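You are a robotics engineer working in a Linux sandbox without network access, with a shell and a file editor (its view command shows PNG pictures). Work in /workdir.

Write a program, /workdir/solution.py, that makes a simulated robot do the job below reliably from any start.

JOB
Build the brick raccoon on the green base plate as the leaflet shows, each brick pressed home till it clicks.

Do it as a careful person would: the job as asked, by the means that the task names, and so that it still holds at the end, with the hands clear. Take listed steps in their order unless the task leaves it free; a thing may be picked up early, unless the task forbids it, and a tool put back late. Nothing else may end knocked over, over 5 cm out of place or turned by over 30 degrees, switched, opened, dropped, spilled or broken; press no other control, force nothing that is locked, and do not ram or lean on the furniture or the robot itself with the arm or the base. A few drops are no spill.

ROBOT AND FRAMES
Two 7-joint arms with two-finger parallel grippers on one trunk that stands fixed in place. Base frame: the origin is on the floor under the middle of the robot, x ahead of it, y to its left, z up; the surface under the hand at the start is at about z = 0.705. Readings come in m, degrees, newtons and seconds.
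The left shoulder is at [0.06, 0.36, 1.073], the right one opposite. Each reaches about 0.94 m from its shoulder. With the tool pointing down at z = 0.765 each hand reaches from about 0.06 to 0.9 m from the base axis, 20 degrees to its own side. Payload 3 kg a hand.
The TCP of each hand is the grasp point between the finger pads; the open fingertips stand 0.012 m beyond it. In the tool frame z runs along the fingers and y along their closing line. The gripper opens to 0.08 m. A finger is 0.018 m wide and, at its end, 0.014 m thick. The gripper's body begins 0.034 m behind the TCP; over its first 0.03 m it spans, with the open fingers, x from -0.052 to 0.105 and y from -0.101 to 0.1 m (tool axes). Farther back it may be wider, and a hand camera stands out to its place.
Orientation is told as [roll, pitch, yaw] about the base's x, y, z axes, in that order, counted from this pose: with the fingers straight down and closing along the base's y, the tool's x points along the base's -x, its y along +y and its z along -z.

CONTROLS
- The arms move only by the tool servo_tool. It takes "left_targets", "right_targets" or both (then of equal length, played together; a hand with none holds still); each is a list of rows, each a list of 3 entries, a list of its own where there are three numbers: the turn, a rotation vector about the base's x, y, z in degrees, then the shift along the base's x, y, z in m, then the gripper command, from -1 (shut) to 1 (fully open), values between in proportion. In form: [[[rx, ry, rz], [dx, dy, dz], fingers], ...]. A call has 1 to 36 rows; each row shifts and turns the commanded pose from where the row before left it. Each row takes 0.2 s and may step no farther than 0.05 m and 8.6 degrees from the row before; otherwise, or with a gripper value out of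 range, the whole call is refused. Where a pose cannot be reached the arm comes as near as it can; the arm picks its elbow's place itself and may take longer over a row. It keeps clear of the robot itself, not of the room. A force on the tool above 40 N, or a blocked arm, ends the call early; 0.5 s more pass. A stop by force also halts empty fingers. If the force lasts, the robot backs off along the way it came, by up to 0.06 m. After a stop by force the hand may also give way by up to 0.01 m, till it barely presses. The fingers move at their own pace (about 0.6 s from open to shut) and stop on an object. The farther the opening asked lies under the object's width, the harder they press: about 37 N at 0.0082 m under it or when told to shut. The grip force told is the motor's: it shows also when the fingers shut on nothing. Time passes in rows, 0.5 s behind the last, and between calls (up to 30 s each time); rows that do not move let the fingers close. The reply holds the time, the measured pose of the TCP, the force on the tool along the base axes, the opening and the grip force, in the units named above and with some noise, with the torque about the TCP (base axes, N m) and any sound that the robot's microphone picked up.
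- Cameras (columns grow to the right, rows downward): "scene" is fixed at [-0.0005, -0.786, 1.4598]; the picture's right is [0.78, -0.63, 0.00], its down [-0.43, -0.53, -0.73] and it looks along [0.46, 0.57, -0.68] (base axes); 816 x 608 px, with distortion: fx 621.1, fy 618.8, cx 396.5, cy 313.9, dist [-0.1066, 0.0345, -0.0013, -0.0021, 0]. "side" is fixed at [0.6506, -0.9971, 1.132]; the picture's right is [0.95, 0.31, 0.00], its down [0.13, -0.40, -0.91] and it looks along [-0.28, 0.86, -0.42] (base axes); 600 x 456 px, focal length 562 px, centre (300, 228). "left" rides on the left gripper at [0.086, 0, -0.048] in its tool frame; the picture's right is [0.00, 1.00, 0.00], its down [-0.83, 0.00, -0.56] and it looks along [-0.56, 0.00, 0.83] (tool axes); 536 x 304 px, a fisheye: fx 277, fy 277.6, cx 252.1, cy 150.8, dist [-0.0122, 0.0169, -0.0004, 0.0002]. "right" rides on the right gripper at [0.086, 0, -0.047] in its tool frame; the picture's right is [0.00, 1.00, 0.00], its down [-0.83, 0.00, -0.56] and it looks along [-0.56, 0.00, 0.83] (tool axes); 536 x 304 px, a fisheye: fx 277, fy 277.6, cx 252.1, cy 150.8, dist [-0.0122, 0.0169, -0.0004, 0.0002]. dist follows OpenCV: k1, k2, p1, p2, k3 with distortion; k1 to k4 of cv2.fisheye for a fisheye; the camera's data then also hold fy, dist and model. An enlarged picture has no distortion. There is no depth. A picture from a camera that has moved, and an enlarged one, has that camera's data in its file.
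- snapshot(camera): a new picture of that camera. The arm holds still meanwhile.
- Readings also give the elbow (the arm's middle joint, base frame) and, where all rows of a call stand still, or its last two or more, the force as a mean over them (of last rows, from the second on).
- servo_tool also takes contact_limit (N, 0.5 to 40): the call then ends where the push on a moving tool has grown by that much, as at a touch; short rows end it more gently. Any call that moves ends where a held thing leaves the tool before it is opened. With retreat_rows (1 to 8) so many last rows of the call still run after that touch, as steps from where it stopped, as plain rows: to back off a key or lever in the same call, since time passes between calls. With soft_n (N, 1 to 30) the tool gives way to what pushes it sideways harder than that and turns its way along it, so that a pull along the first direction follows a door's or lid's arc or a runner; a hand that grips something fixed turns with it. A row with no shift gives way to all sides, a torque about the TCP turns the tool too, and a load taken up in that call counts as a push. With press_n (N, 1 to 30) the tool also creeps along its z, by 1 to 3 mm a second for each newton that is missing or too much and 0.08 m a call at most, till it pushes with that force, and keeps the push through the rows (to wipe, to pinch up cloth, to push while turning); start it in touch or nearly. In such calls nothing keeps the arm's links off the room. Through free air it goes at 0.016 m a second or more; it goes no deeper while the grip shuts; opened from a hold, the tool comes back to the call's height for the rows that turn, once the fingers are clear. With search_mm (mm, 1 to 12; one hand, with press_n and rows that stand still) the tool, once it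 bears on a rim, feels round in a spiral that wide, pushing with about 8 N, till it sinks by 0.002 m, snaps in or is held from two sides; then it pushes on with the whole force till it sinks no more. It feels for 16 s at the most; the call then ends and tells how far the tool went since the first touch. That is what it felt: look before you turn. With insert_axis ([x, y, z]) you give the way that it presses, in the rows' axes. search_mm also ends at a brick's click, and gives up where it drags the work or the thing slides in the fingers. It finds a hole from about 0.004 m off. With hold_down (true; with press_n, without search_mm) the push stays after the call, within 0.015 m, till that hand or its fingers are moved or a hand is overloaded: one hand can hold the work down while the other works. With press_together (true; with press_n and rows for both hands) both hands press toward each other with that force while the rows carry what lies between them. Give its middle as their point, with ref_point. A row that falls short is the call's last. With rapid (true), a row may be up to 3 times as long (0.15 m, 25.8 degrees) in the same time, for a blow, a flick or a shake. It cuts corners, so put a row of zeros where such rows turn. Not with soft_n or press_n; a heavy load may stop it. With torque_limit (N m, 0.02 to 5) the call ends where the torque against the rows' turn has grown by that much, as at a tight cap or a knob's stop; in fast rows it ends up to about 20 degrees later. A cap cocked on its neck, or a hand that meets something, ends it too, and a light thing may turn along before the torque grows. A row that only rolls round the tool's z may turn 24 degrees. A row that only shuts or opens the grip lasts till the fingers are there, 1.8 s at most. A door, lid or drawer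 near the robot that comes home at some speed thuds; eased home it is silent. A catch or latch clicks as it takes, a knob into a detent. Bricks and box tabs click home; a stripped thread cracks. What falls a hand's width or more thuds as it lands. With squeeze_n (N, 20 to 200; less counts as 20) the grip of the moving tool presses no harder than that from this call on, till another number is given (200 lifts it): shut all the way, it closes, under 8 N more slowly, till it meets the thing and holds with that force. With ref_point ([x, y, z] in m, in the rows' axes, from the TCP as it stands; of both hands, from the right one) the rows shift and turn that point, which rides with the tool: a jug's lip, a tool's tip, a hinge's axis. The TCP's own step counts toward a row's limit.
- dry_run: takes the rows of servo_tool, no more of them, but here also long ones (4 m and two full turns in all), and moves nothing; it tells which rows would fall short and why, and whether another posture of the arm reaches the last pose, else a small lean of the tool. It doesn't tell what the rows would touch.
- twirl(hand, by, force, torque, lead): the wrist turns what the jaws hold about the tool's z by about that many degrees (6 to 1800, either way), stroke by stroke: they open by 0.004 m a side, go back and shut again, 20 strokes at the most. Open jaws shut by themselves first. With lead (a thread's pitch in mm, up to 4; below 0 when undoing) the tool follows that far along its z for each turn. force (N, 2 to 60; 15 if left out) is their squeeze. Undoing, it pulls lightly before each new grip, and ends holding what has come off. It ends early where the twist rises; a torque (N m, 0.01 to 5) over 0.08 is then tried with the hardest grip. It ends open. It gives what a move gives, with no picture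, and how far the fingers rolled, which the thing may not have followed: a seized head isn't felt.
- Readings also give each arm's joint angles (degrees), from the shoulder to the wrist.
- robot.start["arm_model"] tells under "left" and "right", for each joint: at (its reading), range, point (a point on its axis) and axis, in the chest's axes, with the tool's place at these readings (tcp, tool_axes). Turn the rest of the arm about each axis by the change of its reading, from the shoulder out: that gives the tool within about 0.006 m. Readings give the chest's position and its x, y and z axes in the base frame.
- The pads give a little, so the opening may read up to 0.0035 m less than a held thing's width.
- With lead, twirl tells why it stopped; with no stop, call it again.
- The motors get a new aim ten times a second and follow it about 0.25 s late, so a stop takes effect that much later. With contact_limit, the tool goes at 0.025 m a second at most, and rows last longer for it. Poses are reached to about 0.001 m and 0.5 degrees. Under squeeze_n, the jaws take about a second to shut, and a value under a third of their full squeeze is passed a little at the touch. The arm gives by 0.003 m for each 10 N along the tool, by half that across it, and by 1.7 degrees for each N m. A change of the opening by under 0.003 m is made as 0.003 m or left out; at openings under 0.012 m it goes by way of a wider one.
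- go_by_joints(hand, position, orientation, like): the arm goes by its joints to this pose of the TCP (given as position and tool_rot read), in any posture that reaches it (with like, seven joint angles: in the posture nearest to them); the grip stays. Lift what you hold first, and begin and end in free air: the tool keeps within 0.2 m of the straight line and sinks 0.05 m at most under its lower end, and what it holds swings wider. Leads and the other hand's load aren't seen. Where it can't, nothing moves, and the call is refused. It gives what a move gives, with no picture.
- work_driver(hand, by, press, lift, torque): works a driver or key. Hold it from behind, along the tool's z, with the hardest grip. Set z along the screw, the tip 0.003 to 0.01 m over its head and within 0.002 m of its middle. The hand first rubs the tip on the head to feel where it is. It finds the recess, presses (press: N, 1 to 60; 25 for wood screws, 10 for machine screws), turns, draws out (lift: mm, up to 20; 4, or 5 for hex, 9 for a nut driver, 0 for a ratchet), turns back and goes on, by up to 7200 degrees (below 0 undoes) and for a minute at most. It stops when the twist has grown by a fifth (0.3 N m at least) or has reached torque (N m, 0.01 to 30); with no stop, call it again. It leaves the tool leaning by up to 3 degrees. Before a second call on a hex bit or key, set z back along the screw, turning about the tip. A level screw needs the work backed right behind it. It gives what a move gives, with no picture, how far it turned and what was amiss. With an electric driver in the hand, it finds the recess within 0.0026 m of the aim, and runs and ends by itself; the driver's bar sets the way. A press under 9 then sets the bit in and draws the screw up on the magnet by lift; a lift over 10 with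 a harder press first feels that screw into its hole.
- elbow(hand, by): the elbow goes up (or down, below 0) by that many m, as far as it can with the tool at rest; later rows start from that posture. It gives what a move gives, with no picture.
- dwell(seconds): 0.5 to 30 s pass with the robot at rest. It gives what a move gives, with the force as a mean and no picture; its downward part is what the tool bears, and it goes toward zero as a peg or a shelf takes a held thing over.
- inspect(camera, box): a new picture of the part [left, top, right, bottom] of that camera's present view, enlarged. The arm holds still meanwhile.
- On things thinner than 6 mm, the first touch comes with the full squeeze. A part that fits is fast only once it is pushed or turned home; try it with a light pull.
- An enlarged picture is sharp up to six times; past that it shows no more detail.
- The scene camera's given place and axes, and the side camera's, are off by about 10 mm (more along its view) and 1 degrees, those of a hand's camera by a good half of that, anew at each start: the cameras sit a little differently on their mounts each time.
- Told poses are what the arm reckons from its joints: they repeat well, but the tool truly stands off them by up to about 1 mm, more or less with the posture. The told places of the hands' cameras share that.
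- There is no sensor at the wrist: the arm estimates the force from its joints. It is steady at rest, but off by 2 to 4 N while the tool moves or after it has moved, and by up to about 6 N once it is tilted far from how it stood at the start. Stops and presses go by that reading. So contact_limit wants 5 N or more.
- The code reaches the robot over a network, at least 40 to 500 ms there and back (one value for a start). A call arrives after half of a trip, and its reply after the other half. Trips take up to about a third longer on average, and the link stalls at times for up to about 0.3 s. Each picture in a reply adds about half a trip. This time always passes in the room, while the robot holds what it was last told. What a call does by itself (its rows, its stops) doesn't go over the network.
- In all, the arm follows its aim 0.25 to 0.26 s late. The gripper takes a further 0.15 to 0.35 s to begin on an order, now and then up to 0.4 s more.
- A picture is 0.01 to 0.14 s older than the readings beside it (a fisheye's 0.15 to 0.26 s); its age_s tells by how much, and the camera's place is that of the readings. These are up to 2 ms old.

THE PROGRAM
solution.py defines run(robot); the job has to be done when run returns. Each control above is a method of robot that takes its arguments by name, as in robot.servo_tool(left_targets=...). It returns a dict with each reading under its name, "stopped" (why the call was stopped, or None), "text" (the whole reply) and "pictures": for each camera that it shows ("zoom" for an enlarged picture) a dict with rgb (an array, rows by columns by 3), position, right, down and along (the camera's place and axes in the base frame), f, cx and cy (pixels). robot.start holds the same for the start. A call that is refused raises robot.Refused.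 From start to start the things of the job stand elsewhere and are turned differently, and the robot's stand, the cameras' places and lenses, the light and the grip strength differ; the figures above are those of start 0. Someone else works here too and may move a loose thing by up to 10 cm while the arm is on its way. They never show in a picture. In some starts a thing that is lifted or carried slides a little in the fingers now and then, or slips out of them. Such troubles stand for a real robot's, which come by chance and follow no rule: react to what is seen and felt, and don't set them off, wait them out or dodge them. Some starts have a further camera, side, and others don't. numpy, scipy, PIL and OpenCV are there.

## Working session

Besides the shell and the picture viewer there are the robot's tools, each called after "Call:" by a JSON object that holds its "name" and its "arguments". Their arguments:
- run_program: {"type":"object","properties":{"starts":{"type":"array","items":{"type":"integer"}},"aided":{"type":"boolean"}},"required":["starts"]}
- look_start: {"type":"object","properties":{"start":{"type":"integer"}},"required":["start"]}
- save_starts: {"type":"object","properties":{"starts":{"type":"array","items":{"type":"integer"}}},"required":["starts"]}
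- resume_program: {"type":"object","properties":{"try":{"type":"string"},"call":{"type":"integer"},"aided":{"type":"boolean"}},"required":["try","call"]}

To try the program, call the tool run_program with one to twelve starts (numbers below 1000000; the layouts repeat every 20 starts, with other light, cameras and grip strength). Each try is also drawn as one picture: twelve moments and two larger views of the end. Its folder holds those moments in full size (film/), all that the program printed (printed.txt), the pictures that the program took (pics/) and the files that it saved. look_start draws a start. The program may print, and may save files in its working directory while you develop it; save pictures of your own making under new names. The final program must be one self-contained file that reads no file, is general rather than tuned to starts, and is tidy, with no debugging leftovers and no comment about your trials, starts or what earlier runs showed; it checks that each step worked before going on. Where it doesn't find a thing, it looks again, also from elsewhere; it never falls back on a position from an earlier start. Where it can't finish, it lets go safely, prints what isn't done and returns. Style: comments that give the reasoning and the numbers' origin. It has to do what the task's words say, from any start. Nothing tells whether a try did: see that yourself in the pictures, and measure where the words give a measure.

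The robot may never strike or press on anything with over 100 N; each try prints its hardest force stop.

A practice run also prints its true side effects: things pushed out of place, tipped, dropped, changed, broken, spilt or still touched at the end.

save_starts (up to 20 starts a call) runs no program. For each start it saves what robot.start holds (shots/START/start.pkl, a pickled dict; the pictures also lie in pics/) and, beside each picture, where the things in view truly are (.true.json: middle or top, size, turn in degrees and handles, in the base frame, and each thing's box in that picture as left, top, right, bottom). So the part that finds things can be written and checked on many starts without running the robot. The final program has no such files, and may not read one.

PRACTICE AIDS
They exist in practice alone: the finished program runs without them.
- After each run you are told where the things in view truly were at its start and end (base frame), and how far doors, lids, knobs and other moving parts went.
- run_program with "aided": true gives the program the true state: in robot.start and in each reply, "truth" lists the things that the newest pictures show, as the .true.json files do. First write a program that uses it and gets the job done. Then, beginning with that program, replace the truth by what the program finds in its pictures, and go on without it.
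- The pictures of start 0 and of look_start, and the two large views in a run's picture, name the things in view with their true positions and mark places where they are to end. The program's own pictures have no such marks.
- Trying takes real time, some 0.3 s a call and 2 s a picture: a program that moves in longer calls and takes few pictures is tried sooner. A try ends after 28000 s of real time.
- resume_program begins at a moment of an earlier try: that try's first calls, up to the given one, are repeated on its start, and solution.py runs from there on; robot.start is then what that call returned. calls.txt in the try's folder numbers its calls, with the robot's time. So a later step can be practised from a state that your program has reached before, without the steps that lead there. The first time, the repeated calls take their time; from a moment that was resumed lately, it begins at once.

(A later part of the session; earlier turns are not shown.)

```bash
cd /workdir && head -1 runs/035*/log.txt; grep -v "^\[" runs/035*/verbose.txt | sed 's/^   [-0-9]*([^)]*)://' | grep -v "^(" | cut -c1-150 | sed 's/[0-9.]\+/N/g' | sort | uniq -c; grep -v "^\[" runs/035*/verbose.txt | head -12
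```

```text
[36 0s] behind 0.20698356 aside 0.08803184588389816 [0.0602 0.3601 1.0729] 0.7193591471513652
     15    -N
     20    N
    130 every row is in reach
      3 left hand would fall short: row N (row N: joint N, N at its end (N is at the shoulder); short by N m and N degrees; no clear posture reaches the
      1 left hand would fall short: row N (row N: the arm is stretched; short by N m and N degrees; no clear posture reaches the last pose from here; it
      2 left hand would fall short: row N (row N: the arm is stretched; short by N m and N degrees; no clear posture reaches the last pose from here; it 
      1 left hand would fall short: row N, N (row N: joint N at its end (N is at the shoulder); short by N m and N degrees; no clear posture reaches the
      2 left hand would fall short: row N, N (row N: the arm is stretched; short by N m and N degrees; no clear posture reaches the last pose from here
      1 left hand would fall short: row N, N (row N: the arm is stretched; short by N m and N degrees; no clear posture reaches the last pose from here;
(0.45, 0.0)
   -120
   -55(out -0.8,slack 58):every row is in reach
   -35(out -0.6,slack 133):every row is in reach
   35(out 0.6,slack 313):every row is in reach
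   55(out 0.8,slack 307):every row is in reach
(0.45, 0.0)
   -80
   -55(out -0.5,slack 119):every row is in reach
   -35(out -0.3,slack 175):every row is in reach
   35(out 0.3,slack 290):every row is in reach
   55(out 0.5,slack 288):every row is in reach
```

```bash
cd /workdir; ls; wc -l src/*.py; cat mk.sh; ls dev; ls runs | tail -30
```

```text
dev
mk.sh
pics
runs
shots
solution.py
src
start0
view
  129 src/10_geometry.py
   31 src/12_raccoon.py
  196 src/20_vision.py
  115 src/22_search.py
  169 src/24_bricks.py
   76 src/26_table.py
   94 src/28_strays.py
  148 src/30_scene.py
  187 src/40_arm.py
  226 src/50_plan.py
  513 src/60_build.py
 1884 total
#!/bin/bash
cd /workdir; cat src/*.py "$@" > solution.py; python -c "import ast;ast.parse(open('solution.py').read())" && wc -l solution.py
creep.py
dbg.py
dr.py
dv.py
e1.py
e2.py
e3.py
e4.py
e5.py
e6.py
e7.py
ed.py
exp_drop.py
explib.py
lat.py
mont.py
res.py
rp.py
show.sh
stats.py
sum.py
sv.py
t1.py
t10.py
t11.py
t2.py
t3.py
t4.py
t5.py
t6.py
t7.py
t8.py
t9.py
t_stray.py
t_top.py
z1.py
z2.py
021_start110
021_start111
022_start108
023_start112
023_start113
023_start114
023_start115
023_start116
023_start117
023_start118
023_start119
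024_start116
025_start116
026_start116
027_start116
028_start120
028_start121
028_start122
028_start123
028_start124
028_start125
028_start135
028_start137
029_start123
030_start123
031_start123
032_start116
033_start121
034_start124
035_start124
```

```bash
cd /workdir; cat src/00*.py 2>/dev/null; cat src/10_geometry.py src/12_raccoon.py src/20_vision.py
```

```text
import collections
import contextlib
import functools
import itertools
import re

import cv2
import numpy as np
from scipy.optimize import least_squares, linear_sum_assignment
from scipy.spatial.transform import Rotation

MM = 0.001
UP = np.array([0.0, 0.0, 1.0])

# Sizes of the bricks, measured in enlarged pictures against the 16 mm stud pitch.
PITCH = 16 * MM
HEIGHT = 19.2 * MM
PLATE_HEIGHT = 6.4 * MM
STUD_HEIGHT = 4.2 * MM
STUD_RADIUS = 4.6 * MM
HOLE_RADIUS = 2.85 * MM
SLOPE_LIP = 6.7 * MM
PLAY = 0.1 * MM         # each wall stands so far inside its grid line
BEVEL = 0.1 * MM        # and the edges that show lie this much further in


def turn(axis, degrees):
    """Rotation matrix about a unit axis."""
    return cv2.Rodrigues(np.asarray(axis, float) * np.radians(degrees))[0]


def pose(place=(0, 0, 0), axes=None, yaw=0.0):
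    """4 x 4 pose from a place and either its axes or a turn about the vertical."""
    T = np.eye(4)
    T[:3, :3] = turn(UP, yaw) if axes is None else axes
    T[:3, 3] = place
    return T


def inverse(T):
    return pose(-T[:3, :3].T @ T[:3, 3], T[:3, :3].T)


def carry(T, points):
    """Points of a frame, told in the frame's parent."""
    return np.asarray(points, float) @ T[:3, :3].T + T[:3, 3]


def turn_vector(R):
    """Rotation vector in degrees."""
    return Rotation.from_matrix(R).as_rotvec(degrees=True)


def blend(A, B, share):
    """The pose that lies this share of the way from A to B."""
    return pose(A[:3, 3] + share * (B - A)[:3, 3], turn(turn_vector(B[:3, :3] @ A[:3, :3].T), share) @ A[:3, :3])


def norm(v):
    return float(np.linalg.norm(v))


def unit(v):
    return v / np.maximum(np.linalg.norm(v, axis=-1, keepdims=True), 1e-12)


def yaw_of(T):
    return float(np.degrees(np.arctan2(T[1, 0], T[0, 0])))


def wrap(angle, period=360.0):
    return (angle + period / 2) % period - period / 2


class Solid:
    """A convex prism (an x-z outline drawn out along y) with studs on top."""

    def __init__(self, outline, y_from, y_to, studs=()):
        n = len(outline)
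        self.corners = np.array([(x, y, z) for y in (y_from, y_to) for x, z in outline])
        sides = np.roll(outline, -1, 0) - np.array(outline)
        normals = unit(np.array([(dz, 0, -dx) for dx, dz in sides]))
        self.normals = np.vstack([normals, [(0, -1, 0), (0, 1, 0)]])
        self.offsets = (self.corners @ self.normals.T).max(0)
        # Each edge: its two corners and the two faces that meet there.
        self.edges = [(i + k * n, (i + 1) % n + k * n, i, n + k) for k in (0, 1) for i in range(n)]
        self.edges += [(i, i + n, i, (i - 1) % n) for i in range(n)]
        self.studs = np.array(studs, float).reshape(-1, 3)
        self.low, self.high = self.corners.min(0), self.corners.max(0)
        self.middle = (self.low + self.high) / 2
        ring = STUD_RADIUS * np.array([(np.cos(a), np.sin(a), 0) for a in np.arange(8) * np.pi / 4])
        self.hull = np.vstack([self.corners] + [stud + ring for stud in self.studs])

    def hides(self, points, eye, margin):
        """Which points (own frame) the solid, grown by margin, hides from the eye."""
        rays = eye - points
        gap = self.offsets + margin - points @ self.normals.T
        rate = rays @ self.normals.T
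        at = gap / np.where(np.abs(rate) < 1e-12, 1e-12, rate)
        enter = np.where(rate <= -1e-12, at, 0).max(1).clip(0)
        hidden = enter < np.where(rate > -1e-12, at, 1).min(1)
        if len(self.studs):
            top = self.studs[0, 2] - 0.2 * MM
            rise = np.where(np.abs(rays[:, 2]) < 1e-9, 1e-9, rays[:, 2])
            ends = np.sort([(top - STUD_HEIGHT - points[:, 2]) / rise, (top - points[:, 2]) / rise], 0).clip(0, 1)
            apart = self.studs[None, :, :2] - points[:, None, :2]
            flat = rays[:, None, :2]
            at = (apart * flat).sum(2) / np.maximum((flat ** 2).sum(2), 1e-12)
            at = at.clip(ends[0][:, None], ends[1][:, None])
            near = ((apart - at[..., None] * flat) ** 2).sum(2) < (STUD_RADIUS + 0.7 * MM) ** 2
            hidden |= near.any(1) & (ends[1] > ends[0])
        return hidden


def block(low, high):
    return Solid([(low[0], low[2]), (high[0], low[2]), (high[0], high[2]), (low[0], high[2])], low[1], high[1])


def brick_solid(length, width, height=HEIGHT, sloped=False):
    """A brick with its origin in the middle of its underside; a slope falls toward +x."""
    a, b = (n * PITCH / 2 - PLAY - BEVEL for n in (length, width))
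    roof = [(a, SLOPE_LIP), (0, height - BEVEL)] if sloped else [(a, height - BEVEL)]
    studs = [((i - (length - 1) / 2) * PITCH, (j - (width - 1) / 2) * PITCH, height + STUD_HEIGHT)
             for i in range(1 if sloped else length) for j in range(width)]
    return Solid([(-a, BEVEL), (a, BEVEL)] + roof + [(-a, height - BEVEL)], -b, b, studs)


SHAPES = {"2x2": brick_solid(2, 2), "2x3": brick_solid(3, 2), "2x6": brick_solid(6, 2),
          "slope": brick_solid(2, 2, sloped=True), "plate": brick_solid(10, 6, PLATE_HEIGHT)}


class Slot:
    """Where the leaflet puts a brick, in the plate's frame: x along the plate, y to the back."""

    def __init__(self, step, colour, shape, x, y=0, yaw=0):
        self.step, self.colour, self.shape, self.solid = step, colour, shape, SHAPES[shape]
        self.pose = pose((x * PITCH, y * PITCH, PLATE_HEIGHT + (step - 2) * HEIGHT), yaw=yaw)

    def seats(self):
        """The studs that the brick sits on, in its own frame."""
        studs = np.vstack([SHAPES["plate"].studs] + [carry(other.pose, other.solid.studs) for other in RACCOON])
        studs = carry(inverse(self.pose), studs)
        return studs[((studs > self.solid.low) & (studs < self.solid.high)).all(1)]

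    def __str__(self):
        return f"step {self.step}: {self.colour} {self.shape} at stud {self.pose[0, 3] / PITCH:+.0f}"


# The leaflet's steps 2 to 9, a layer each (step 1 is the bare plate). Places are in studs from the plate's
# middle. Within a step the middle brick goes first, so that none has to be fitted in between two others.
RACCOON = [Slot(*row) for row in (
    (2, "black", "2x3", -3, -0.5, 90), (2, "black", "2x3", 1, -0.5, 90), (2, "grey", "2x2", 4),
    (3, "grey", "2x6", -1), (3, "black", "2x2", 4),
    (4, "white", "2x2", -1), (4, "grey", "2x2", -3), (4, "grey", "2x2", 1), (4, "grey", "2x2", 4),
    (5, "white", "2x2", -1), (5, "grey", "slope", -3, 0, 180), (5, "grey", "slope", 1), (5, "black", "slope", 4),
    (6, "white", "2x6", -1),
    (7, "grey", "2x2", -1), (7, "black", "2x2", -3), (7, "black", "2x2", 1),
    (8, "grey", "2x6", -1),
    (9, "black", "slope", -3), (9, "black", "slope", 1, 0, 180))]


def camera_pose(picture):
    """The camera's pose as told with a picture, its rounded axes made square again."""
    u, _, vt = np.linalg.svd(np.array([picture["right"], picture["down"], picture["along"]], float).T)
    return pose(picture["position"], u @ vt)


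class View:
    """An enlarged (so undistorted) picture with the pose of its camera."""

    def __init__(self, picture, correction=None):
        self.told = camera_pose(picture)
        self.pose = self.told if correction is None else self.told @ correction
        self.f = picture["f"]
        self.centre = np.array([picture["cx"], picture["cy"]]) - 0.5    # pixel middles are whole numbers
        self.rgb = picture["rgb"].astype(np.float32)

    @property
    def eye(self):
        return self.pose[:3, 3]

    def project(self, points):
        q = (np.asarray(points) - self.eye) @ self.pose[:3, :3]
        return self.centre + self.f * q[..., :2] / np.maximum(q[..., 2:], 1e-3)

    def on_level(self, pixels, z):
        """Where the pixels' rays meet the level plane at height z."""
        q = (np.asarray(pixels, float) - self.centre) / self.f
        rays = np.concatenate([q, np.ones_like(q[..., :1])], -1) @ self.pose[:3, :3].T
        return self.eye + rays * (z - self.eye[2]) / np.minimum(rays[..., 2:], -0.05)

    def pixel_size(self, point):
        return max((point - self.eye) @ self.pose[:3, 2], 0.02) / self.f

    def shows(self, pixels, margin=0):
        size = np.array(self.rgb.shape[1::-1])
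        return ((pixels >= margin) & (pixels <= size - 1 - margin)).all(-1)

    def sample(self, image, pixels):
        """Values of an image of this view at any array of pixels."""
        grid = np.ascontiguousarray(pixels, np.float32)
        flat = grid.reshape(len(grid), -1, 2)
        values = cv2.remap(image, flat, None, cv2.INTER_LINEAR, borderMode=cv2.BORDER_REPLICATE)
        return values.reshape(grid.shape[:-1] + image.shape[2:])

    def coarse(self, factor):
        """The same view with pixels so many times as large."""
        small = object.__new__(View)
        small.__dict__.update(self.__dict__)
        side = int(round(len(self.rgb) / max(factor, 1.0)))
        scale = side / len(self.rgb)
        small.rgb = cv2.resize(self.rgb, (side, side), interpolation=cv2.INTER_AREA)
        small.f, small.centre = self.f * scale, (self.centre + 0.5) * scale - 0.5
        return small


class Model:
    """Solids that are fixed to each other, as points on their edges and on the rims of their stud holes."""

    def __init__(self, parts, spacing=2.5 * MM, rim_points=12):
        self.parts = parts
        rows = []
        for index, (solid, T) in enumerate(parts):
            R = T[:3, :3]
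            for i, j, face_a, face_b in solid.edges:
                start, along = solid.corners[i], solid.corners[j] - solid.corners[i]
                n = max(1, int(norm(along) / spacing))
                faces = R @ solid.normals[face_a], R @ solid.normals[face_b]
                rows += [(carry(T, start + along * (k + 1) / (n + 1)), R @ unit(along), *faces, index, -1)
                         for k in range(n)]
            for number, stud in enumerate(solid.studs):
                for a in np.arange(rim_points) * 2 * np.pi / rim_points:
                    point = stud + HOLE_RADIUS * np.array([np.cos(a), np.sin(a), 0])
                    rows.append((carry(T, point), R @ (-np.sin(a), np.cos(a), 0), R[:, 2], R[:, 2], index, number))
        columns = [np.array(column) for column in zip(*rows)]
        buried = np.zeros(len(rows), bool)
        for index, (solid, T) in enumerate(parts):
            depth = (carry(inverse(T), columns[0]) @ solid.normals.T - solid.offsets).max(1)
            buried |= (depth < -0.5 * MM) & (columns[4] != index)
        self.points, self.tangents, self.face_a, self.face_b, self.part, self.stud = (c[~buried] for c in columns)
        self.hull = np.vstack([carry(T, solid.hull) for solid, T in parts])
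        self.middle = (self.hull.min(0) + self.hull.max(0)) / 2

    def seen(self, T, view, blockers=()):
        """Indices of the points that the view shows with the model at pose T."""
        eye = carry(inverse(T), view.eye)
        sight = unit(eye - self.points)
        facing = np.stack([(sight * self.face_a).sum(1), (sight * self.face_b).sum(1)])
        # A face seen under less than 7 degrees has its edges too near together to tell apart.
        keep = (facing.max(0) > np.where(self.stud < 0, 0.12, 0.3))
        keep = np.flatnonzero(keep & view.shows(view.project(carry(T, self.points)), 4))
        others = [(solid, inverse(T) @ place, 1.0 * MM) for solid, place in blockers]
        for solid, place, margin in [(s, p, -0.05 * MM) for s, p in self.parts] + others:
            back = inverse(place)
            lifted = self.points[keep] + 0.3 * MM * sight[keep]
            keep = keep[~solid.hides(carry(back, lifted), carry(back, eye), margin)]
        return keep

    def trace(self, T, view, keep):
        """Places, pixels and picture normals of these points; on a hole's rim the normal points outward."""
        points = carry(T, self.points[keep])
        pixels = view.project(points)
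        along = unit(view.project(points + 0.2 * MM * self.tangents[keep] @ T[:3, :3].T) - pixels)
        return points, pixels, np.stack([-along[:, 1], along[:, 0]], 1)


MODELS = {name: Model([(solid, np.eye(4))]) for name, solid in SHAPES.items()}


def edge_profiles(view, pixels, normals, holes, half, length):
    """How edge-like the picture is (0 to 1) at each pixel's step along the normals, from -half to half.

    Each profile is a mean over `length` pixels along the edge, which lifts black-on-black edges out of the
    grain. The contrast is taken against the root of the brightness, as the grain grows that way too.
    """
    across = np.arange(-half - 2, half + 3)[None, :, None, None] * normals[:, None, None]
    tangents = np.stack([normals[:, 1], -normals[:, 0]], 1) * np.where(holes, 0.45, 1.0)[:, None]
    along = np.linspace(-length / 2, length / 2, 7)[None, None, :, None] * tangents[:, None, None]
    line = view.sample(view.rgb, pixels[:, None, None] + across + along).mean(2)
    slope = (2 * (line[:, 3:-1] - line[:, 1:-3]) + line[:, 4:] - line[:, :-4]) / 3
    contrast = np.where(holes[:, None], slope.mean(2).clip(0), np.sqrt((slope ** 2).mean(2)))
    return contrast / np.sqrt(line[:, 2:-2].mean(2) + 8)


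def strongest_edges(profiles):
    """The three highest peaks of each profile: their offsets in pixels and their strengths (0 to 1)."""
    before, middle, after = profiles[:, :-2], profiles[:, 1:-1], profiles[:, 2:]
    peaks = np.where((middle > before) & (middle >= after), middle, 0)
    shift = 0.5 * (after - before) / np.maximum(2 * middle - before - after, 1e-6)
    offsets = np.arange(middle.shape[1]) - middle.shape[1] // 2 + shift.clip(-0.5, 0.5)
    best = np.argsort(-peaks, 1)[:, :3]
    height = np.take_along_axis(peaks, best, 1)
    return np.take_along_axis(offsets, best, 1), height ** 2 / (height ** 2 + EDGE_CONTRAST ** 2)


EDGE_CONTRAST = 0.8     # about three times what the grain alone gives in edge_profiles


class Fit:
    """A model's pose after fitting, with how well the pictures bear each point out (0 to 1)."""

    def __init__(self, model, T, index, support):
        self.pose, self.support = T, support
        self.part, self.stud = model.part[index], model.stud[index]
        self.quality = float(support.mean()) if len(support) else 0.0

    def of(self, chosen):
        return float(self.support[chosen].mean()) if chosen.any() else 0.0


def fit_model(model, start, views, freedom, axes=np.eye(3), reach=1.5 * MM, blockers=()):
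    """Move the model from `start` till its edges lie on those of the pictures.

    freedom: how far it may be off along (m) and about (degrees) the given axes. Each point is drawn to
    the edges near it, in a window that narrows from `reach` to about a pixel.
    """
    spread = np.concatenate([freedom[:3], np.radians(freedom[3:])])
    pivot, total, T = carry(start, model.middle), np.zeros(6), start
    index, support = np.zeros(0, int), np.zeros(0)
    for window in (reach, reach / 2, reach / 4, 0):
        blocks = []
        for view in views:
            size = view.pixel_size(pivot)
            if window and window < size:
                continue
            view = view.coarse(window / size / 5)
            size = view.pixel_size(pivot)
            keep = model.seen(T, view, blockers)
            if len(keep) < 8:
                continue
            points, pixels, normals = model.trace(T, view, keep)
            half = int(max(window, 0.5 * MM) / size) + 3
            profiles = edge_profiles(view, pixels, normals, model.stud[keep] >= 0, half, max(2.5 * MM / size, 4))
            offsets, strengths = strongest_edges(profiles)
            moves = [np.tile(a, (len(points), 1)) for a in axes.T] + [np.cross(a, points - pivot) for a in axes.T]
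            slopes = np.stack([((view.project(points + 1e-5 * m) - pixels) * normals).sum(1) / 1e-5 for m in moves], 1)
            blocks.append((keep, offsets * size, strengths, slopes * size, np.full(len(keep), max(size, 0.15 * MM))))
        if not blocks:
            continue
        index, offsets, strengths, slopes, grain = (np.concatenate(b) for b in zip(*blocks))
        step = np.zeros(6)
        for share in (0.7, 0.6, 0.5, 0.4, 0.3, 0.25):
            width = np.maximum(window * share, grain)[:, None]
            pull = strengths * np.exp(-0.5 * ((offsets - (slopes @ step)[:, None]) / width) ** 2)
            target = (pull ** 2 * offsets).sum(1) / np.maximum((pull ** 2).sum(1), 1e-12)
            # Neighbouring points err together, so each counts for a ninth of a measurement.
            weight = pull.max(1) / (3 * grain) ** 2
            normal = slopes.T @ (slopes * weight[:, None]) + np.diag(spread ** -2.0)
            step = np.linalg.solve(normal, slopes.T @ (weight * target) - total / spread ** 2)
        total = total + step
        R = cv2.Rodrigues(axes @ total[3:])[0]
        T = pose(pivot + axes @ total[:3] - R @ pivot, R) @ start
        miss = (offsets - (slopes @ step)[:, None]) / np.maximum(1.2 * grain, 0.3 * MM)[:, None]
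        support = (strengths * np.exp(-0.5 * miss ** 2)).max(1)
    return Fit(model, T, index, support)
```

```bash
cd /workdir; cat src/22_search.py src/24_bricks.py src/26_table.py
```

```text
class EdgeMaps:
    """A view at a coarse scale, as maps of edge strength (0 to 1) by direction, for trying many poses."""

    BINS = 16

    def __init__(self, view, point, size=0.7 * MM):
        self.view = view.coarse(size / view.pixel_size(point))
        image = cv2.GaussianBlur(self.view.rgb, (0, 0), 0.7)
        gain = 1 / np.sqrt(image.mean(2, keepdims=True) + 8)
        gx, gy = (cv2.Sobel(image, cv2.CV_32F, a, 1 - a) * gain / 3 for a in (1, 0))
        lines, rims = [], []
        for a in np.arange(self.BINS) * 2 * np.pi / self.BINS:
            across, along = gx * np.cos(a) + gy * np.sin(a), gy * np.cos(a) - gx * np.sin(a)
            stray = np.sqrt((along ** 2).mean(2))
            lines.append(np.sqrt((across ** 2).mean(2)) - stray)
            rims.append(across.mean(2) - stray)
        maps = np.array(lines + rims, np.float32).clip(0) ** 2
        maps = maps / (maps + EDGE_CONTRAST ** 2)
        self.maps = np.array([0.5 * (m + cv2.dilate(m, np.ones((3, 3)))) for m in maps])
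        self.maps[:, [0, -1], :] = self.maps[:, :, [0, -1]] = 0.3

    def rate(self, model, T, shifts, blockers=()):
        """Mean edge strength on the model at pose T moved by each of the shifts."""
        view, side = self.view, self.maps.shape[1]
        keep = model.seen(T, view, blockers)
        if len(keep) < 12:
            return np.zeros(len(shifts))
        keep = keep[::1 + len(keep) // 300]
        points, _, normals = model.trace(T, view, keep)
        bins = np.round(np.arctan2(normals[:, 1], normals[:, 0]) * self.BINS / (2 * np.pi)).astype(int) % self.BINS
        bins += self.BINS * (model.stud[keep] >= 0)
        R = view.pose[:3, :3]
        q = ((points - view.eye) @ R).T.astype(np.float32)[:, None, :] + (shifts @ R).T.astype(np.float32)[:, :, None]
        u, v = ((q[k] / q[2] * view.f + view.centre[k] + 0.5).astype(np.int32).clip(0, side - 1) for k in (0, 1))
        return self.maps.ravel()[(bins * side + v) * side + u].mean(1)

    def best(self, model, starts, shifts, count=1, blockers=()):
        """The best shift of each start; of those, the `count` best as (rating, pose)."""
        found = []
        for T in starts:
            ratings = self.rate(model, T, shifts, blockers)
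            found.append((float(ratings.max()), pose(shifts[ratings.argmax()]) @ T))
        return sorted(found, key=lambda item: -item[0])[:count]


def lattice(x, y, z=0.0, step=1.5 * MM):
    """Shifts on a grid that reaches so far each way along the three axes."""
    ticks = [np.arange(-round(r / step), round(r / step) + 1) * step for r in (x, y, z)]
    return np.array(list(itertools.product(*ticks)))


def spun(T, degrees, axis=UP, about=None):
    """The pose T turned about an axis through its origin or through the given point."""
    about = T[:3, 3] if about is None else about
    R = turn(axis, degrees)
    return pose(about - R @ about, R) @ T


def green_patches(view):
    """Outlines of the patches in the plate's green, largest first; gaps up to 20 mm are bridged."""
    r, g, b = cv2.GaussianBlur(view.rgb, (0, 0), 1.5).transpose(2, 0, 1) + 4
    mask = ((g > 1.35 * r) & (g > 1.2 * b)).astype(np.uint8)
    mask = cv2.morphologyEx(mask, cv2.MORPH_OPEN, np.ones((3, 3)))
    outlines = cv2.findContours(mask, cv2.RETR_EXTERNAL, cv2.CHAIN_APPROX_NONE)[0]
    return [o[:, 0].astype(float) for o in sorted(outlines, key=cv2.contourArea, reverse=True) if len(o) > 60]


def box_round(points):
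    """Middle, length, width and heading of the smallest level rectangle round the points."""
    (x, y), (a, b), angle = cv2.minAreaRect((points[:, :2] / MM).astype(np.float32))
    return np.array([x, y]) * MM, max(a, b) * MM, min(a, b) * MM, angle + (90 if b > a else 0)


def find_bare_plate(view, table):
    """The empty plate in one view, whose camera may still be off by 15 mm; None if it isn't there."""
    model = MODELS["plate"]
    for outline in green_patches(view)[:3]:
        middle, length, width, heading = box_round(view.on_level(outline, table + PLATE_HEIGHT))
        scale = 16 * PITCH / (length + width - 3 * MM)     # the studs and the rim widen the patch a little
        if not (0.8 < scale < 1.25 and 1.3 < length / width < 2.0):
            continue
        top = view.eye + scale * (np.append(middle, table + PLATE_HEIGHT) - view.eye)
        start = pose(top - PLATE_HEIGHT * UP, yaw=heading)
        starts = [spun(start, a) for a in (-3, -1.5, 0, 1.5, 3)]
        sight = unit(top - view.eye)
        shifts = np.vstack([lattice(6 * MM, 6 * MM) + sight * d * MM for d in (-9, -6, -3, 0, 3, 6, 9)])
        start = EdgeMaps(view, top).best(model, starts, shifts)[0][1]
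        fit = fit_model(model, start, [view], [0.01, 0.01, 0.01, 1.5, 1.5, 3], reach=2 * MM)
        if fit.quality > 0.5:
            return fit
    return None


def solve_mount(views, plates):
    """The camera's true seat on the hand: the one with which all views put the plate in one place.

    Returns the correction of the told camera pose, the plate's pose and the remaining miss.
    """
    marks = np.array([(x, y, PLATE_HEIGHT) for x in (-0.04, 0.04) for y in (-0.04, 0.04)])
    plates = [T if T[:3, 0] @ plates[0][:3, 0] > 0 else T @ pose(yaw=180) for T in plates]
    seen = [carry(inverse(view.pose) @ T, marks) for view, T in zip(views, plates)]

    def unpack(x):
        return pose(x[:3], cv2.Rodrigues(x[3:6])[0]), pose(x[6:9], yaw=np.degrees(x[9]))

    def misses(x):
        correction, plate = unpack(x)
        gaps = [carry(view.told @ correction, points) - carry(plate, marks) for view, points in zip(views, seen)]
        return np.concatenate([np.ravel(gaps) / (0.3 * MM), x[:3] / (8 * MM), x[3:6] / np.radians(1)])

    first = np.concatenate([np.zeros(6), plates[0][:3, 3], [np.radians(yaw_of(plates[0]))]])
    result = least_squares(misses, first, loss="soft_l1", x_scale=1e-3)
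    return (*unpack(result.x), float(np.sqrt(np.mean(result.fun[:-6] ** 2))) * 0.3 * MM)


# How many quarter turns about the vertical look different, for each shape.
QUARTERS = {"2x2": 1, "2x3": 2, "2x6": 2, "slope": 4}
# Brightness against the wood beside them: black reads about 0.25, grey 0.73 and white 1.2.
SHADES = {"black": 0.25, "grey": 0.73, "white": 1.2}


class Colours:
    """A view's pixels sorted into bare wood, plate green and the neutral tones of the bricks.

    All is judged against the wood in the same picture, which takes out the camera's cast and exposure.
    """

    def __init__(self, view):
        self.view = view
        r, g, b = cv2.GaussianBlur(view.rgb, (0, 0), 1.2).transpose(2, 0, 1) + 4
        warm, tint = np.log(r / b), np.log(g / np.sqrt(r * b))
        self.green = (g > 1.35 * r) & (g > 1.2 * b)
        # Wood is 0.35 to 0.75 warm and 0.1 to 0.2 tinted; a neutral brick is about 0.5 less warm than it.
        likely = (warm > 0.3) & (warm < 0.9) & (tint > 0.03) & (tint < 0.3) & (g > 30)
        cooler = warm - (np.median(warm[likely]) if likely.any() else 0.55)
        wood = (np.abs(cooler) < 0.24) & (tint > 0) & (tint < 0.32)
        self.brightness = g
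        self.level = self.spread(g, wood & (g > 0.6 * self.spread(g, wood)))
        dark = g < 0.4 * self.level
        self.wood = wood & ~dark
        self.neutral = ((cooler < -0.24) & (cooler > -0.85) | dark) & (np.abs(tint - 0.05) < 0.17) & ~self.green

    @staticmethod
    def spread(image, known):
        """The image's mean over the known pixels round about, within some tenth of the picture."""
        small = [cv2.resize(a.astype(np.float32), (32, 32), interpolation=cv2.INTER_AREA) for a in (image * known, known)]
        total, share = (cv2.GaussianBlur(a, (0, 0), 2.5) + 0.01 * a.mean() + 1e-6 for a in small)
        return cv2.resize(total / share, image.shape[::-1])

    def at(self, image, points):
        """An image's values at the pixels of these points."""
        return self.view.sample(image.astype(np.float32), self.view.project(points)[:, None])[:, 0]

    def shade(self, shape, T):
        """Brightness of a brick against the wood, on the face that looks up; a slope's roof may glare, so not there."""
        solid = SHAPES[shape]
        if T[2, 2] < 0.9:
            inside = silhouette(self.view, solid, T, -2 * MM, upper=True)
            return float(np.median((self.brightness / self.level)[inside])) if inside.any() else SHADES["grey"]
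        top = lattice(solid.high[0] - 2 * MM, solid.high[1] - 2 * MM, step=2 * MM) + HEIGHT * UP
        apart = np.linalg.norm(top[:, None, :2] - solid.studs[None, :, :2], axis=2).min(1)
        top = carry(T, top[(apart > STUD_RADIUS + MM) & (apart < 0.7 * PITCH) & (top[:, 0] < solid.studs[:, 0].max() + 7 * MM)])
        return float(np.median(self.at(self.brightness, top) / self.at(self.level, top)))


def silhouette(view, solid, T, margin=0.0, upper=False):
    """Mask of the pixels that a solid covers, grown by the margin; with `upper`, less its sides.

    The sides are lit by the table, so they can have the very colour of the wood.
    """
    points = carry(T, solid.hull)
    points = points[points[:, 2] > points[:, 2].min() + 5 * MM] if upper else points
    mask = np.zeros(view.rgb.shape[:2], np.uint8)
    cv2.fillConvexPoly(mask, cv2.convexHull(view.project(points).clip(-9000, 9000).round().astype(np.int32)), 1)
    reach = int(round(abs(margin) / view.pixel_size(points.mean(0))))
    disc = cv2.getStructuringElement(cv2.MORPH_ELLIPSE, (2 * reach + 1,) * 2)
    return (cv2.dilate if margin > 0 else cv2.erode)(mask, disc) > 0


class Brick:
    """A loose brick as seen. `grain` is a pixel's size on it in the best picture, `shades` its brightness in each."""

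    def __init__(self, shape, T, quality, grain, shade):
        self.shape, self.solid, self.pose = shape, SHAPES[shape], T
        self.quality, self.grain, self.shades = quality, grain, [shade]
        self.colour = None

    @property
    def middle(self):
        return carry(self.pose, self.solid.middle)

    @property
    def upright(self):
        return self.pose[2, 2] > 0.97

    def unlikeness(self, colour):
        """Glare from the lamps only ever adds brightness, so the darkest sighting counts."""
        return abs(np.sqrt(min(self.shades)) - np.sqrt(SHADES[colour]))

    def overlaps(self, other):
        return any((np.abs(carry(inverse(a.pose), b.middle) - a.solid.middle) < a.solid.high - a.solid.middle + 4 * MM).all()
                   for a, b in ((self, other), (other, self)))


def guess_bricks(maps, seed, floor_at, span, blockers):
    """The likeliest shapes and poses of an upright brick that covers the seed and is at most `span` long."""
    guesses = []
    for shape, quarters in QUARTERS.items():
        half = SHAPES[shape].high
        if 2 * half[0] > max(span + 10 * MM, 2 * PITCH):
            continue
        step = 3 if shape == "2x6" else 6       # so that no corner is more than 1.3 mm off the nearest try
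        shifts = lattice(half[0] - 3 * MM, half[1] - 3 * MM)
        found = []
        for yaw in range(0, 90 * quarters, step):
            start = pose(np.append(seed[:2], floor_at(seed)), yaw=yaw)
            found += maps.best(MODELS[shape], [start], shifts @ start[:3, :3].T, 1, blockers)
        guesses += [(rating, shape, T) for rating, T in sorted(found, key=lambda item: -item[0])[:quarters + 1]]
    top = max(rating for rating, _, _ in guesses)
    return [(shape, pose((T[0, 3], T[1, 3], floor_at(T[:3, 3])), T[:3, :3]))
            for rating, shape, T in guesses if rating > max(top - 0.12, 0.45)]


def weigh(colours, shape, start, blockers):
    """Fit a guess. Returns the evidence for it and the brick, or None if the picture doesn't bear it out.

    The evidence is a sum over the edge points, so a long brick wins over a short one that matches one end of it.
    """
    view = colours.view
    fit = fit_model(MODELS[shape], start, [view], [3 * MM, 3 * MM, 0.7 * MM, 0.3, 0.3, 4], reach=2 * MM, blockers=blockers)
    inside = silhouette(view, SHAPES[shape], fit.pose, -1.5 * MM, upper=True)
    if len(fit.support) < 30 or not inside.any():
        return None
    filled = 1 - colours.wood[inside].mean()
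    if fit.quality < 0.5 or filled < 0.75 or fit.of(fit.stud >= 0) < 0.45:
        return None
    level = pose(fit.pose[:3, 3], yaw=yaw_of(fit.pose))
    brick = Brick(shape, level, fit.quality, view.pixel_size(level[:3, 3]), colours.shade(shape, level))
    return (fit.support - 0.5).sum() * filled ** 2, brick


def find_bricks(colours, floor_at, wanted, blockers, known):
    """The upright bricks that a view shows whole, and the middles of the other brick-coloured patches.

    floor_at gives the height of what lies under a point, wanted tells where to search, and the known bricks
    are tried first where they were.
    """
    view = colours.view
    level = floor_at(view.eye)
    size = view.pixel_size(view.on_level(np.array(view.rgb.shape[:2]) / 2, level))
    neutral = cv2.morphologyEx(colours.neutral.astype(np.uint8), cv2.MORPH_CLOSE, np.ones((int(3 * MM / size) | 1,) * 2))
    for solid, T in blockers:
        neutral[silhouette(view, solid, T, 2 * MM)] = 0
    pixels = np.stack(np.meshgrid(*(np.arange(n) for n in neutral.shape[::-1])), -1)
    labels = cv2.connectedComponents(neutral)[1]
    left = neutral * wanted(view.on_level(pixels, level + HEIGHT))
    found, patches, blockers, maps = [], [], list(blockers), None
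    for _ in range(40):
        depth = cv2.distanceTransform(np.pad(left, 1), cv2.DIST_L2, 3)[1:-1, 1:-1]
        row, column = np.unravel_index(depth.argmax(), depth.shape)
        seed = view.on_level([column, row], level + 0.7 * HEIGHT)
        if depth.max() * view.pixel_size(seed) < 6 * MM:
            break
        cv2.circle(left, (int(column), int(row)), int(depth.max() + 2), 0, -1)
        maps = maps or EdgeMaps(view, seed)
        patch = pixels[labels == labels[row, column]]
        span = box_round(view.on_level(patch, seed[2]))[1] if view.shows(patch, 1).all() else np.inf
        guesses = [(other.shape, other.pose) for other in known if silhouette(view, other.solid, other.pose)[row, column]]
        weighed = [weigh(colours, *guess, blockers) for guess in guesses + guess_bricks(maps, seed, floor_at, span, blockers)]
        brick = max(filter(None, weighed), key=lambda item: item[0], default=(0, None))[1]
        if brick and brick.quality > 0.66:
            blockers.append((brick.solid, brick.pose))
            left[silhouette(view, brick.solid, brick.pose, 2 * MM)] = 0
        if brick and view.shows(view.project(carry(brick.pose, brick.solid.hull)), 6).all():
            found.append(brick)
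        else:
            patches.append(seed)
    bricks = []
    for brick in sorted(found, key=lambda brick: -brick.quality):
        if not any(brick.overlaps(other) for other in bricks):
            bricks.append(brick)
    return bricks, patches


# The trays, measured in pictures from above and by touch.
TRAY_HALF = np.array([133.5 * MM, 148.5 * MM])     # to the middle of the rim
TRAY_FLOOR = 5 * MM
RIM_HEIGHT = 14 * MM
RIM_WIDTH = 6 * MM
CELL = 15 * MM


def level_grid(middle, half, step, z):
    """Points of a level grid as an array of x by y by 3."""
    x, y = (middle[k] + np.arange(-round(half[k] / step), round(half[k] / step) + 1) * step for k in (0, 1))
    return np.stack(np.broadcast_arrays(x[:, None], y[None, :], z), -1)


def find_trays(views, middle, table):
    """Poses of the trays within 0.8 m of the middle, found by their rims: bright lines between two shadows."""
    step, side = 1.5 * MM, 3
    grid = level_grid(middle, (0.36, 0.8), step, table + RIM_HEIGHT - 2 * MM)
    layers = []
    for colours in views:
        pixels = colours.view.project(grid)
        wood = colours.view.sample(colours.wood.astype(np.float32), pixels) > 0.5
        light = cv2.GaussianBlur(np.log(colours.view.sample(colours.brightness, pixels)), (0, 0), 0.7)
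        layers.append((light, wood & colours.view.shows(pixels, 8)))
    seen = np.maximum(sum(wood.astype(np.float32) for _, wood in layers), 1)
    ridges = []
    for axis in (0, 1):
        ridge = sum(wood * (light - (np.roll(light, side, axis) + np.roll(light, -side, axis)) / 2).clip(-0.2, 0.4)
                    for light, wood in layers)
        ridges.append((ridge / seen).astype(np.float32))
    centre = tuple((np.array(grid.shape[1::-1]) - 1) / 2)
    found = []
    for quarter, yaw in itertools.product((0, 1), np.arange(-45, 45, 0.75)):
        half = np.round(TRAY_HALF[::1 - 2 * quarter] / step).astype(int)
        warp = cv2.getRotationMatrix2D(centre, -yaw, 1)
        sides = []
        for axis, ridge in enumerate(ridges):
            box = (2 * half[1], 1) if axis == 0 else (1, 2 * half[0])
            line = cv2.blur(cv2.warpAffine(ridge, warp, grid.shape[1::-1]), box)
            sides += [np.roll(line, sign * half[axis], axis) for sign in (1, -1)]
        score = np.mean(sides, 0) + np.min(sides, 0)
        for part in (slice(0, int(centre[0])), slice(int(centre[0]), None)):
            row, column = np.unravel_index(score[:, part].argmax(), score[:, part].shape)
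            offset = np.array([row - centre[1], column + part.start - centre[0], 0]) * step
            place = np.append(middle[:2], table) + turn(UP, yaw) @ offset
            found.append((score[:, part].max(), pose(place, yaw=yaw + 90 * quarter)))
    trays = []
    for score, T in sorted(found, key=lambda item: -item[0]):
        if score > 0.38 and all(norm(T[:3, 3] - other[:3, 3]) > 2 * TRAY_HALF[0] for other in trays):
            trays.append(T)
    return trays


def find_clutter(sightings, start, table):
    """Middles of the 15 mm cells behind `start` that bear other things, like the leaflet and the toys.

    sightings: views as Colours, each with the known solids in it. A cell counts if some view shows it pale or
    coloured and none shows its wood. That also takes in what a tall thing hides, which errs on the safe side.
    """
    grid = level_grid(start + [0.2, 0, 0], (0.2, 0.8), CELL / 3, table)
    bare, covered = np.zeros((2,) + grid.shape[:2], bool)
    for colours, known in sightings:
        view = colours.view
        showy = ~colours.wood & (~colours.neutral | (colours.brightness > 0.6 * colours.level))
        free = np.ones_like(showy)
        for solid, T in known:
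            free &= ~silhouette(view, solid, T, 4 * MM)
        pixels = view.project(grid)
        for result, mask, share in ((bare, colours.wood, 0.4), (covered, showy, 0.7)):
            result |= cv2.blur(view.sample((mask & free).astype(np.float32), pixels) * view.shows(pixels), (3, 3)) > share
    cells = (covered & ~bare)[::3, ::3]
    cells &= cv2.blur(cells.astype(np.float32), (3, 3)) > 2.5 / 9       # specks and scribbles stand in nobody's way
    # The nearest three cells of each line are all that a hand coming from the robot can meet.
    return grid[::3, ::3][cells & (np.cumsum(cells, 0) <= 3)]
```

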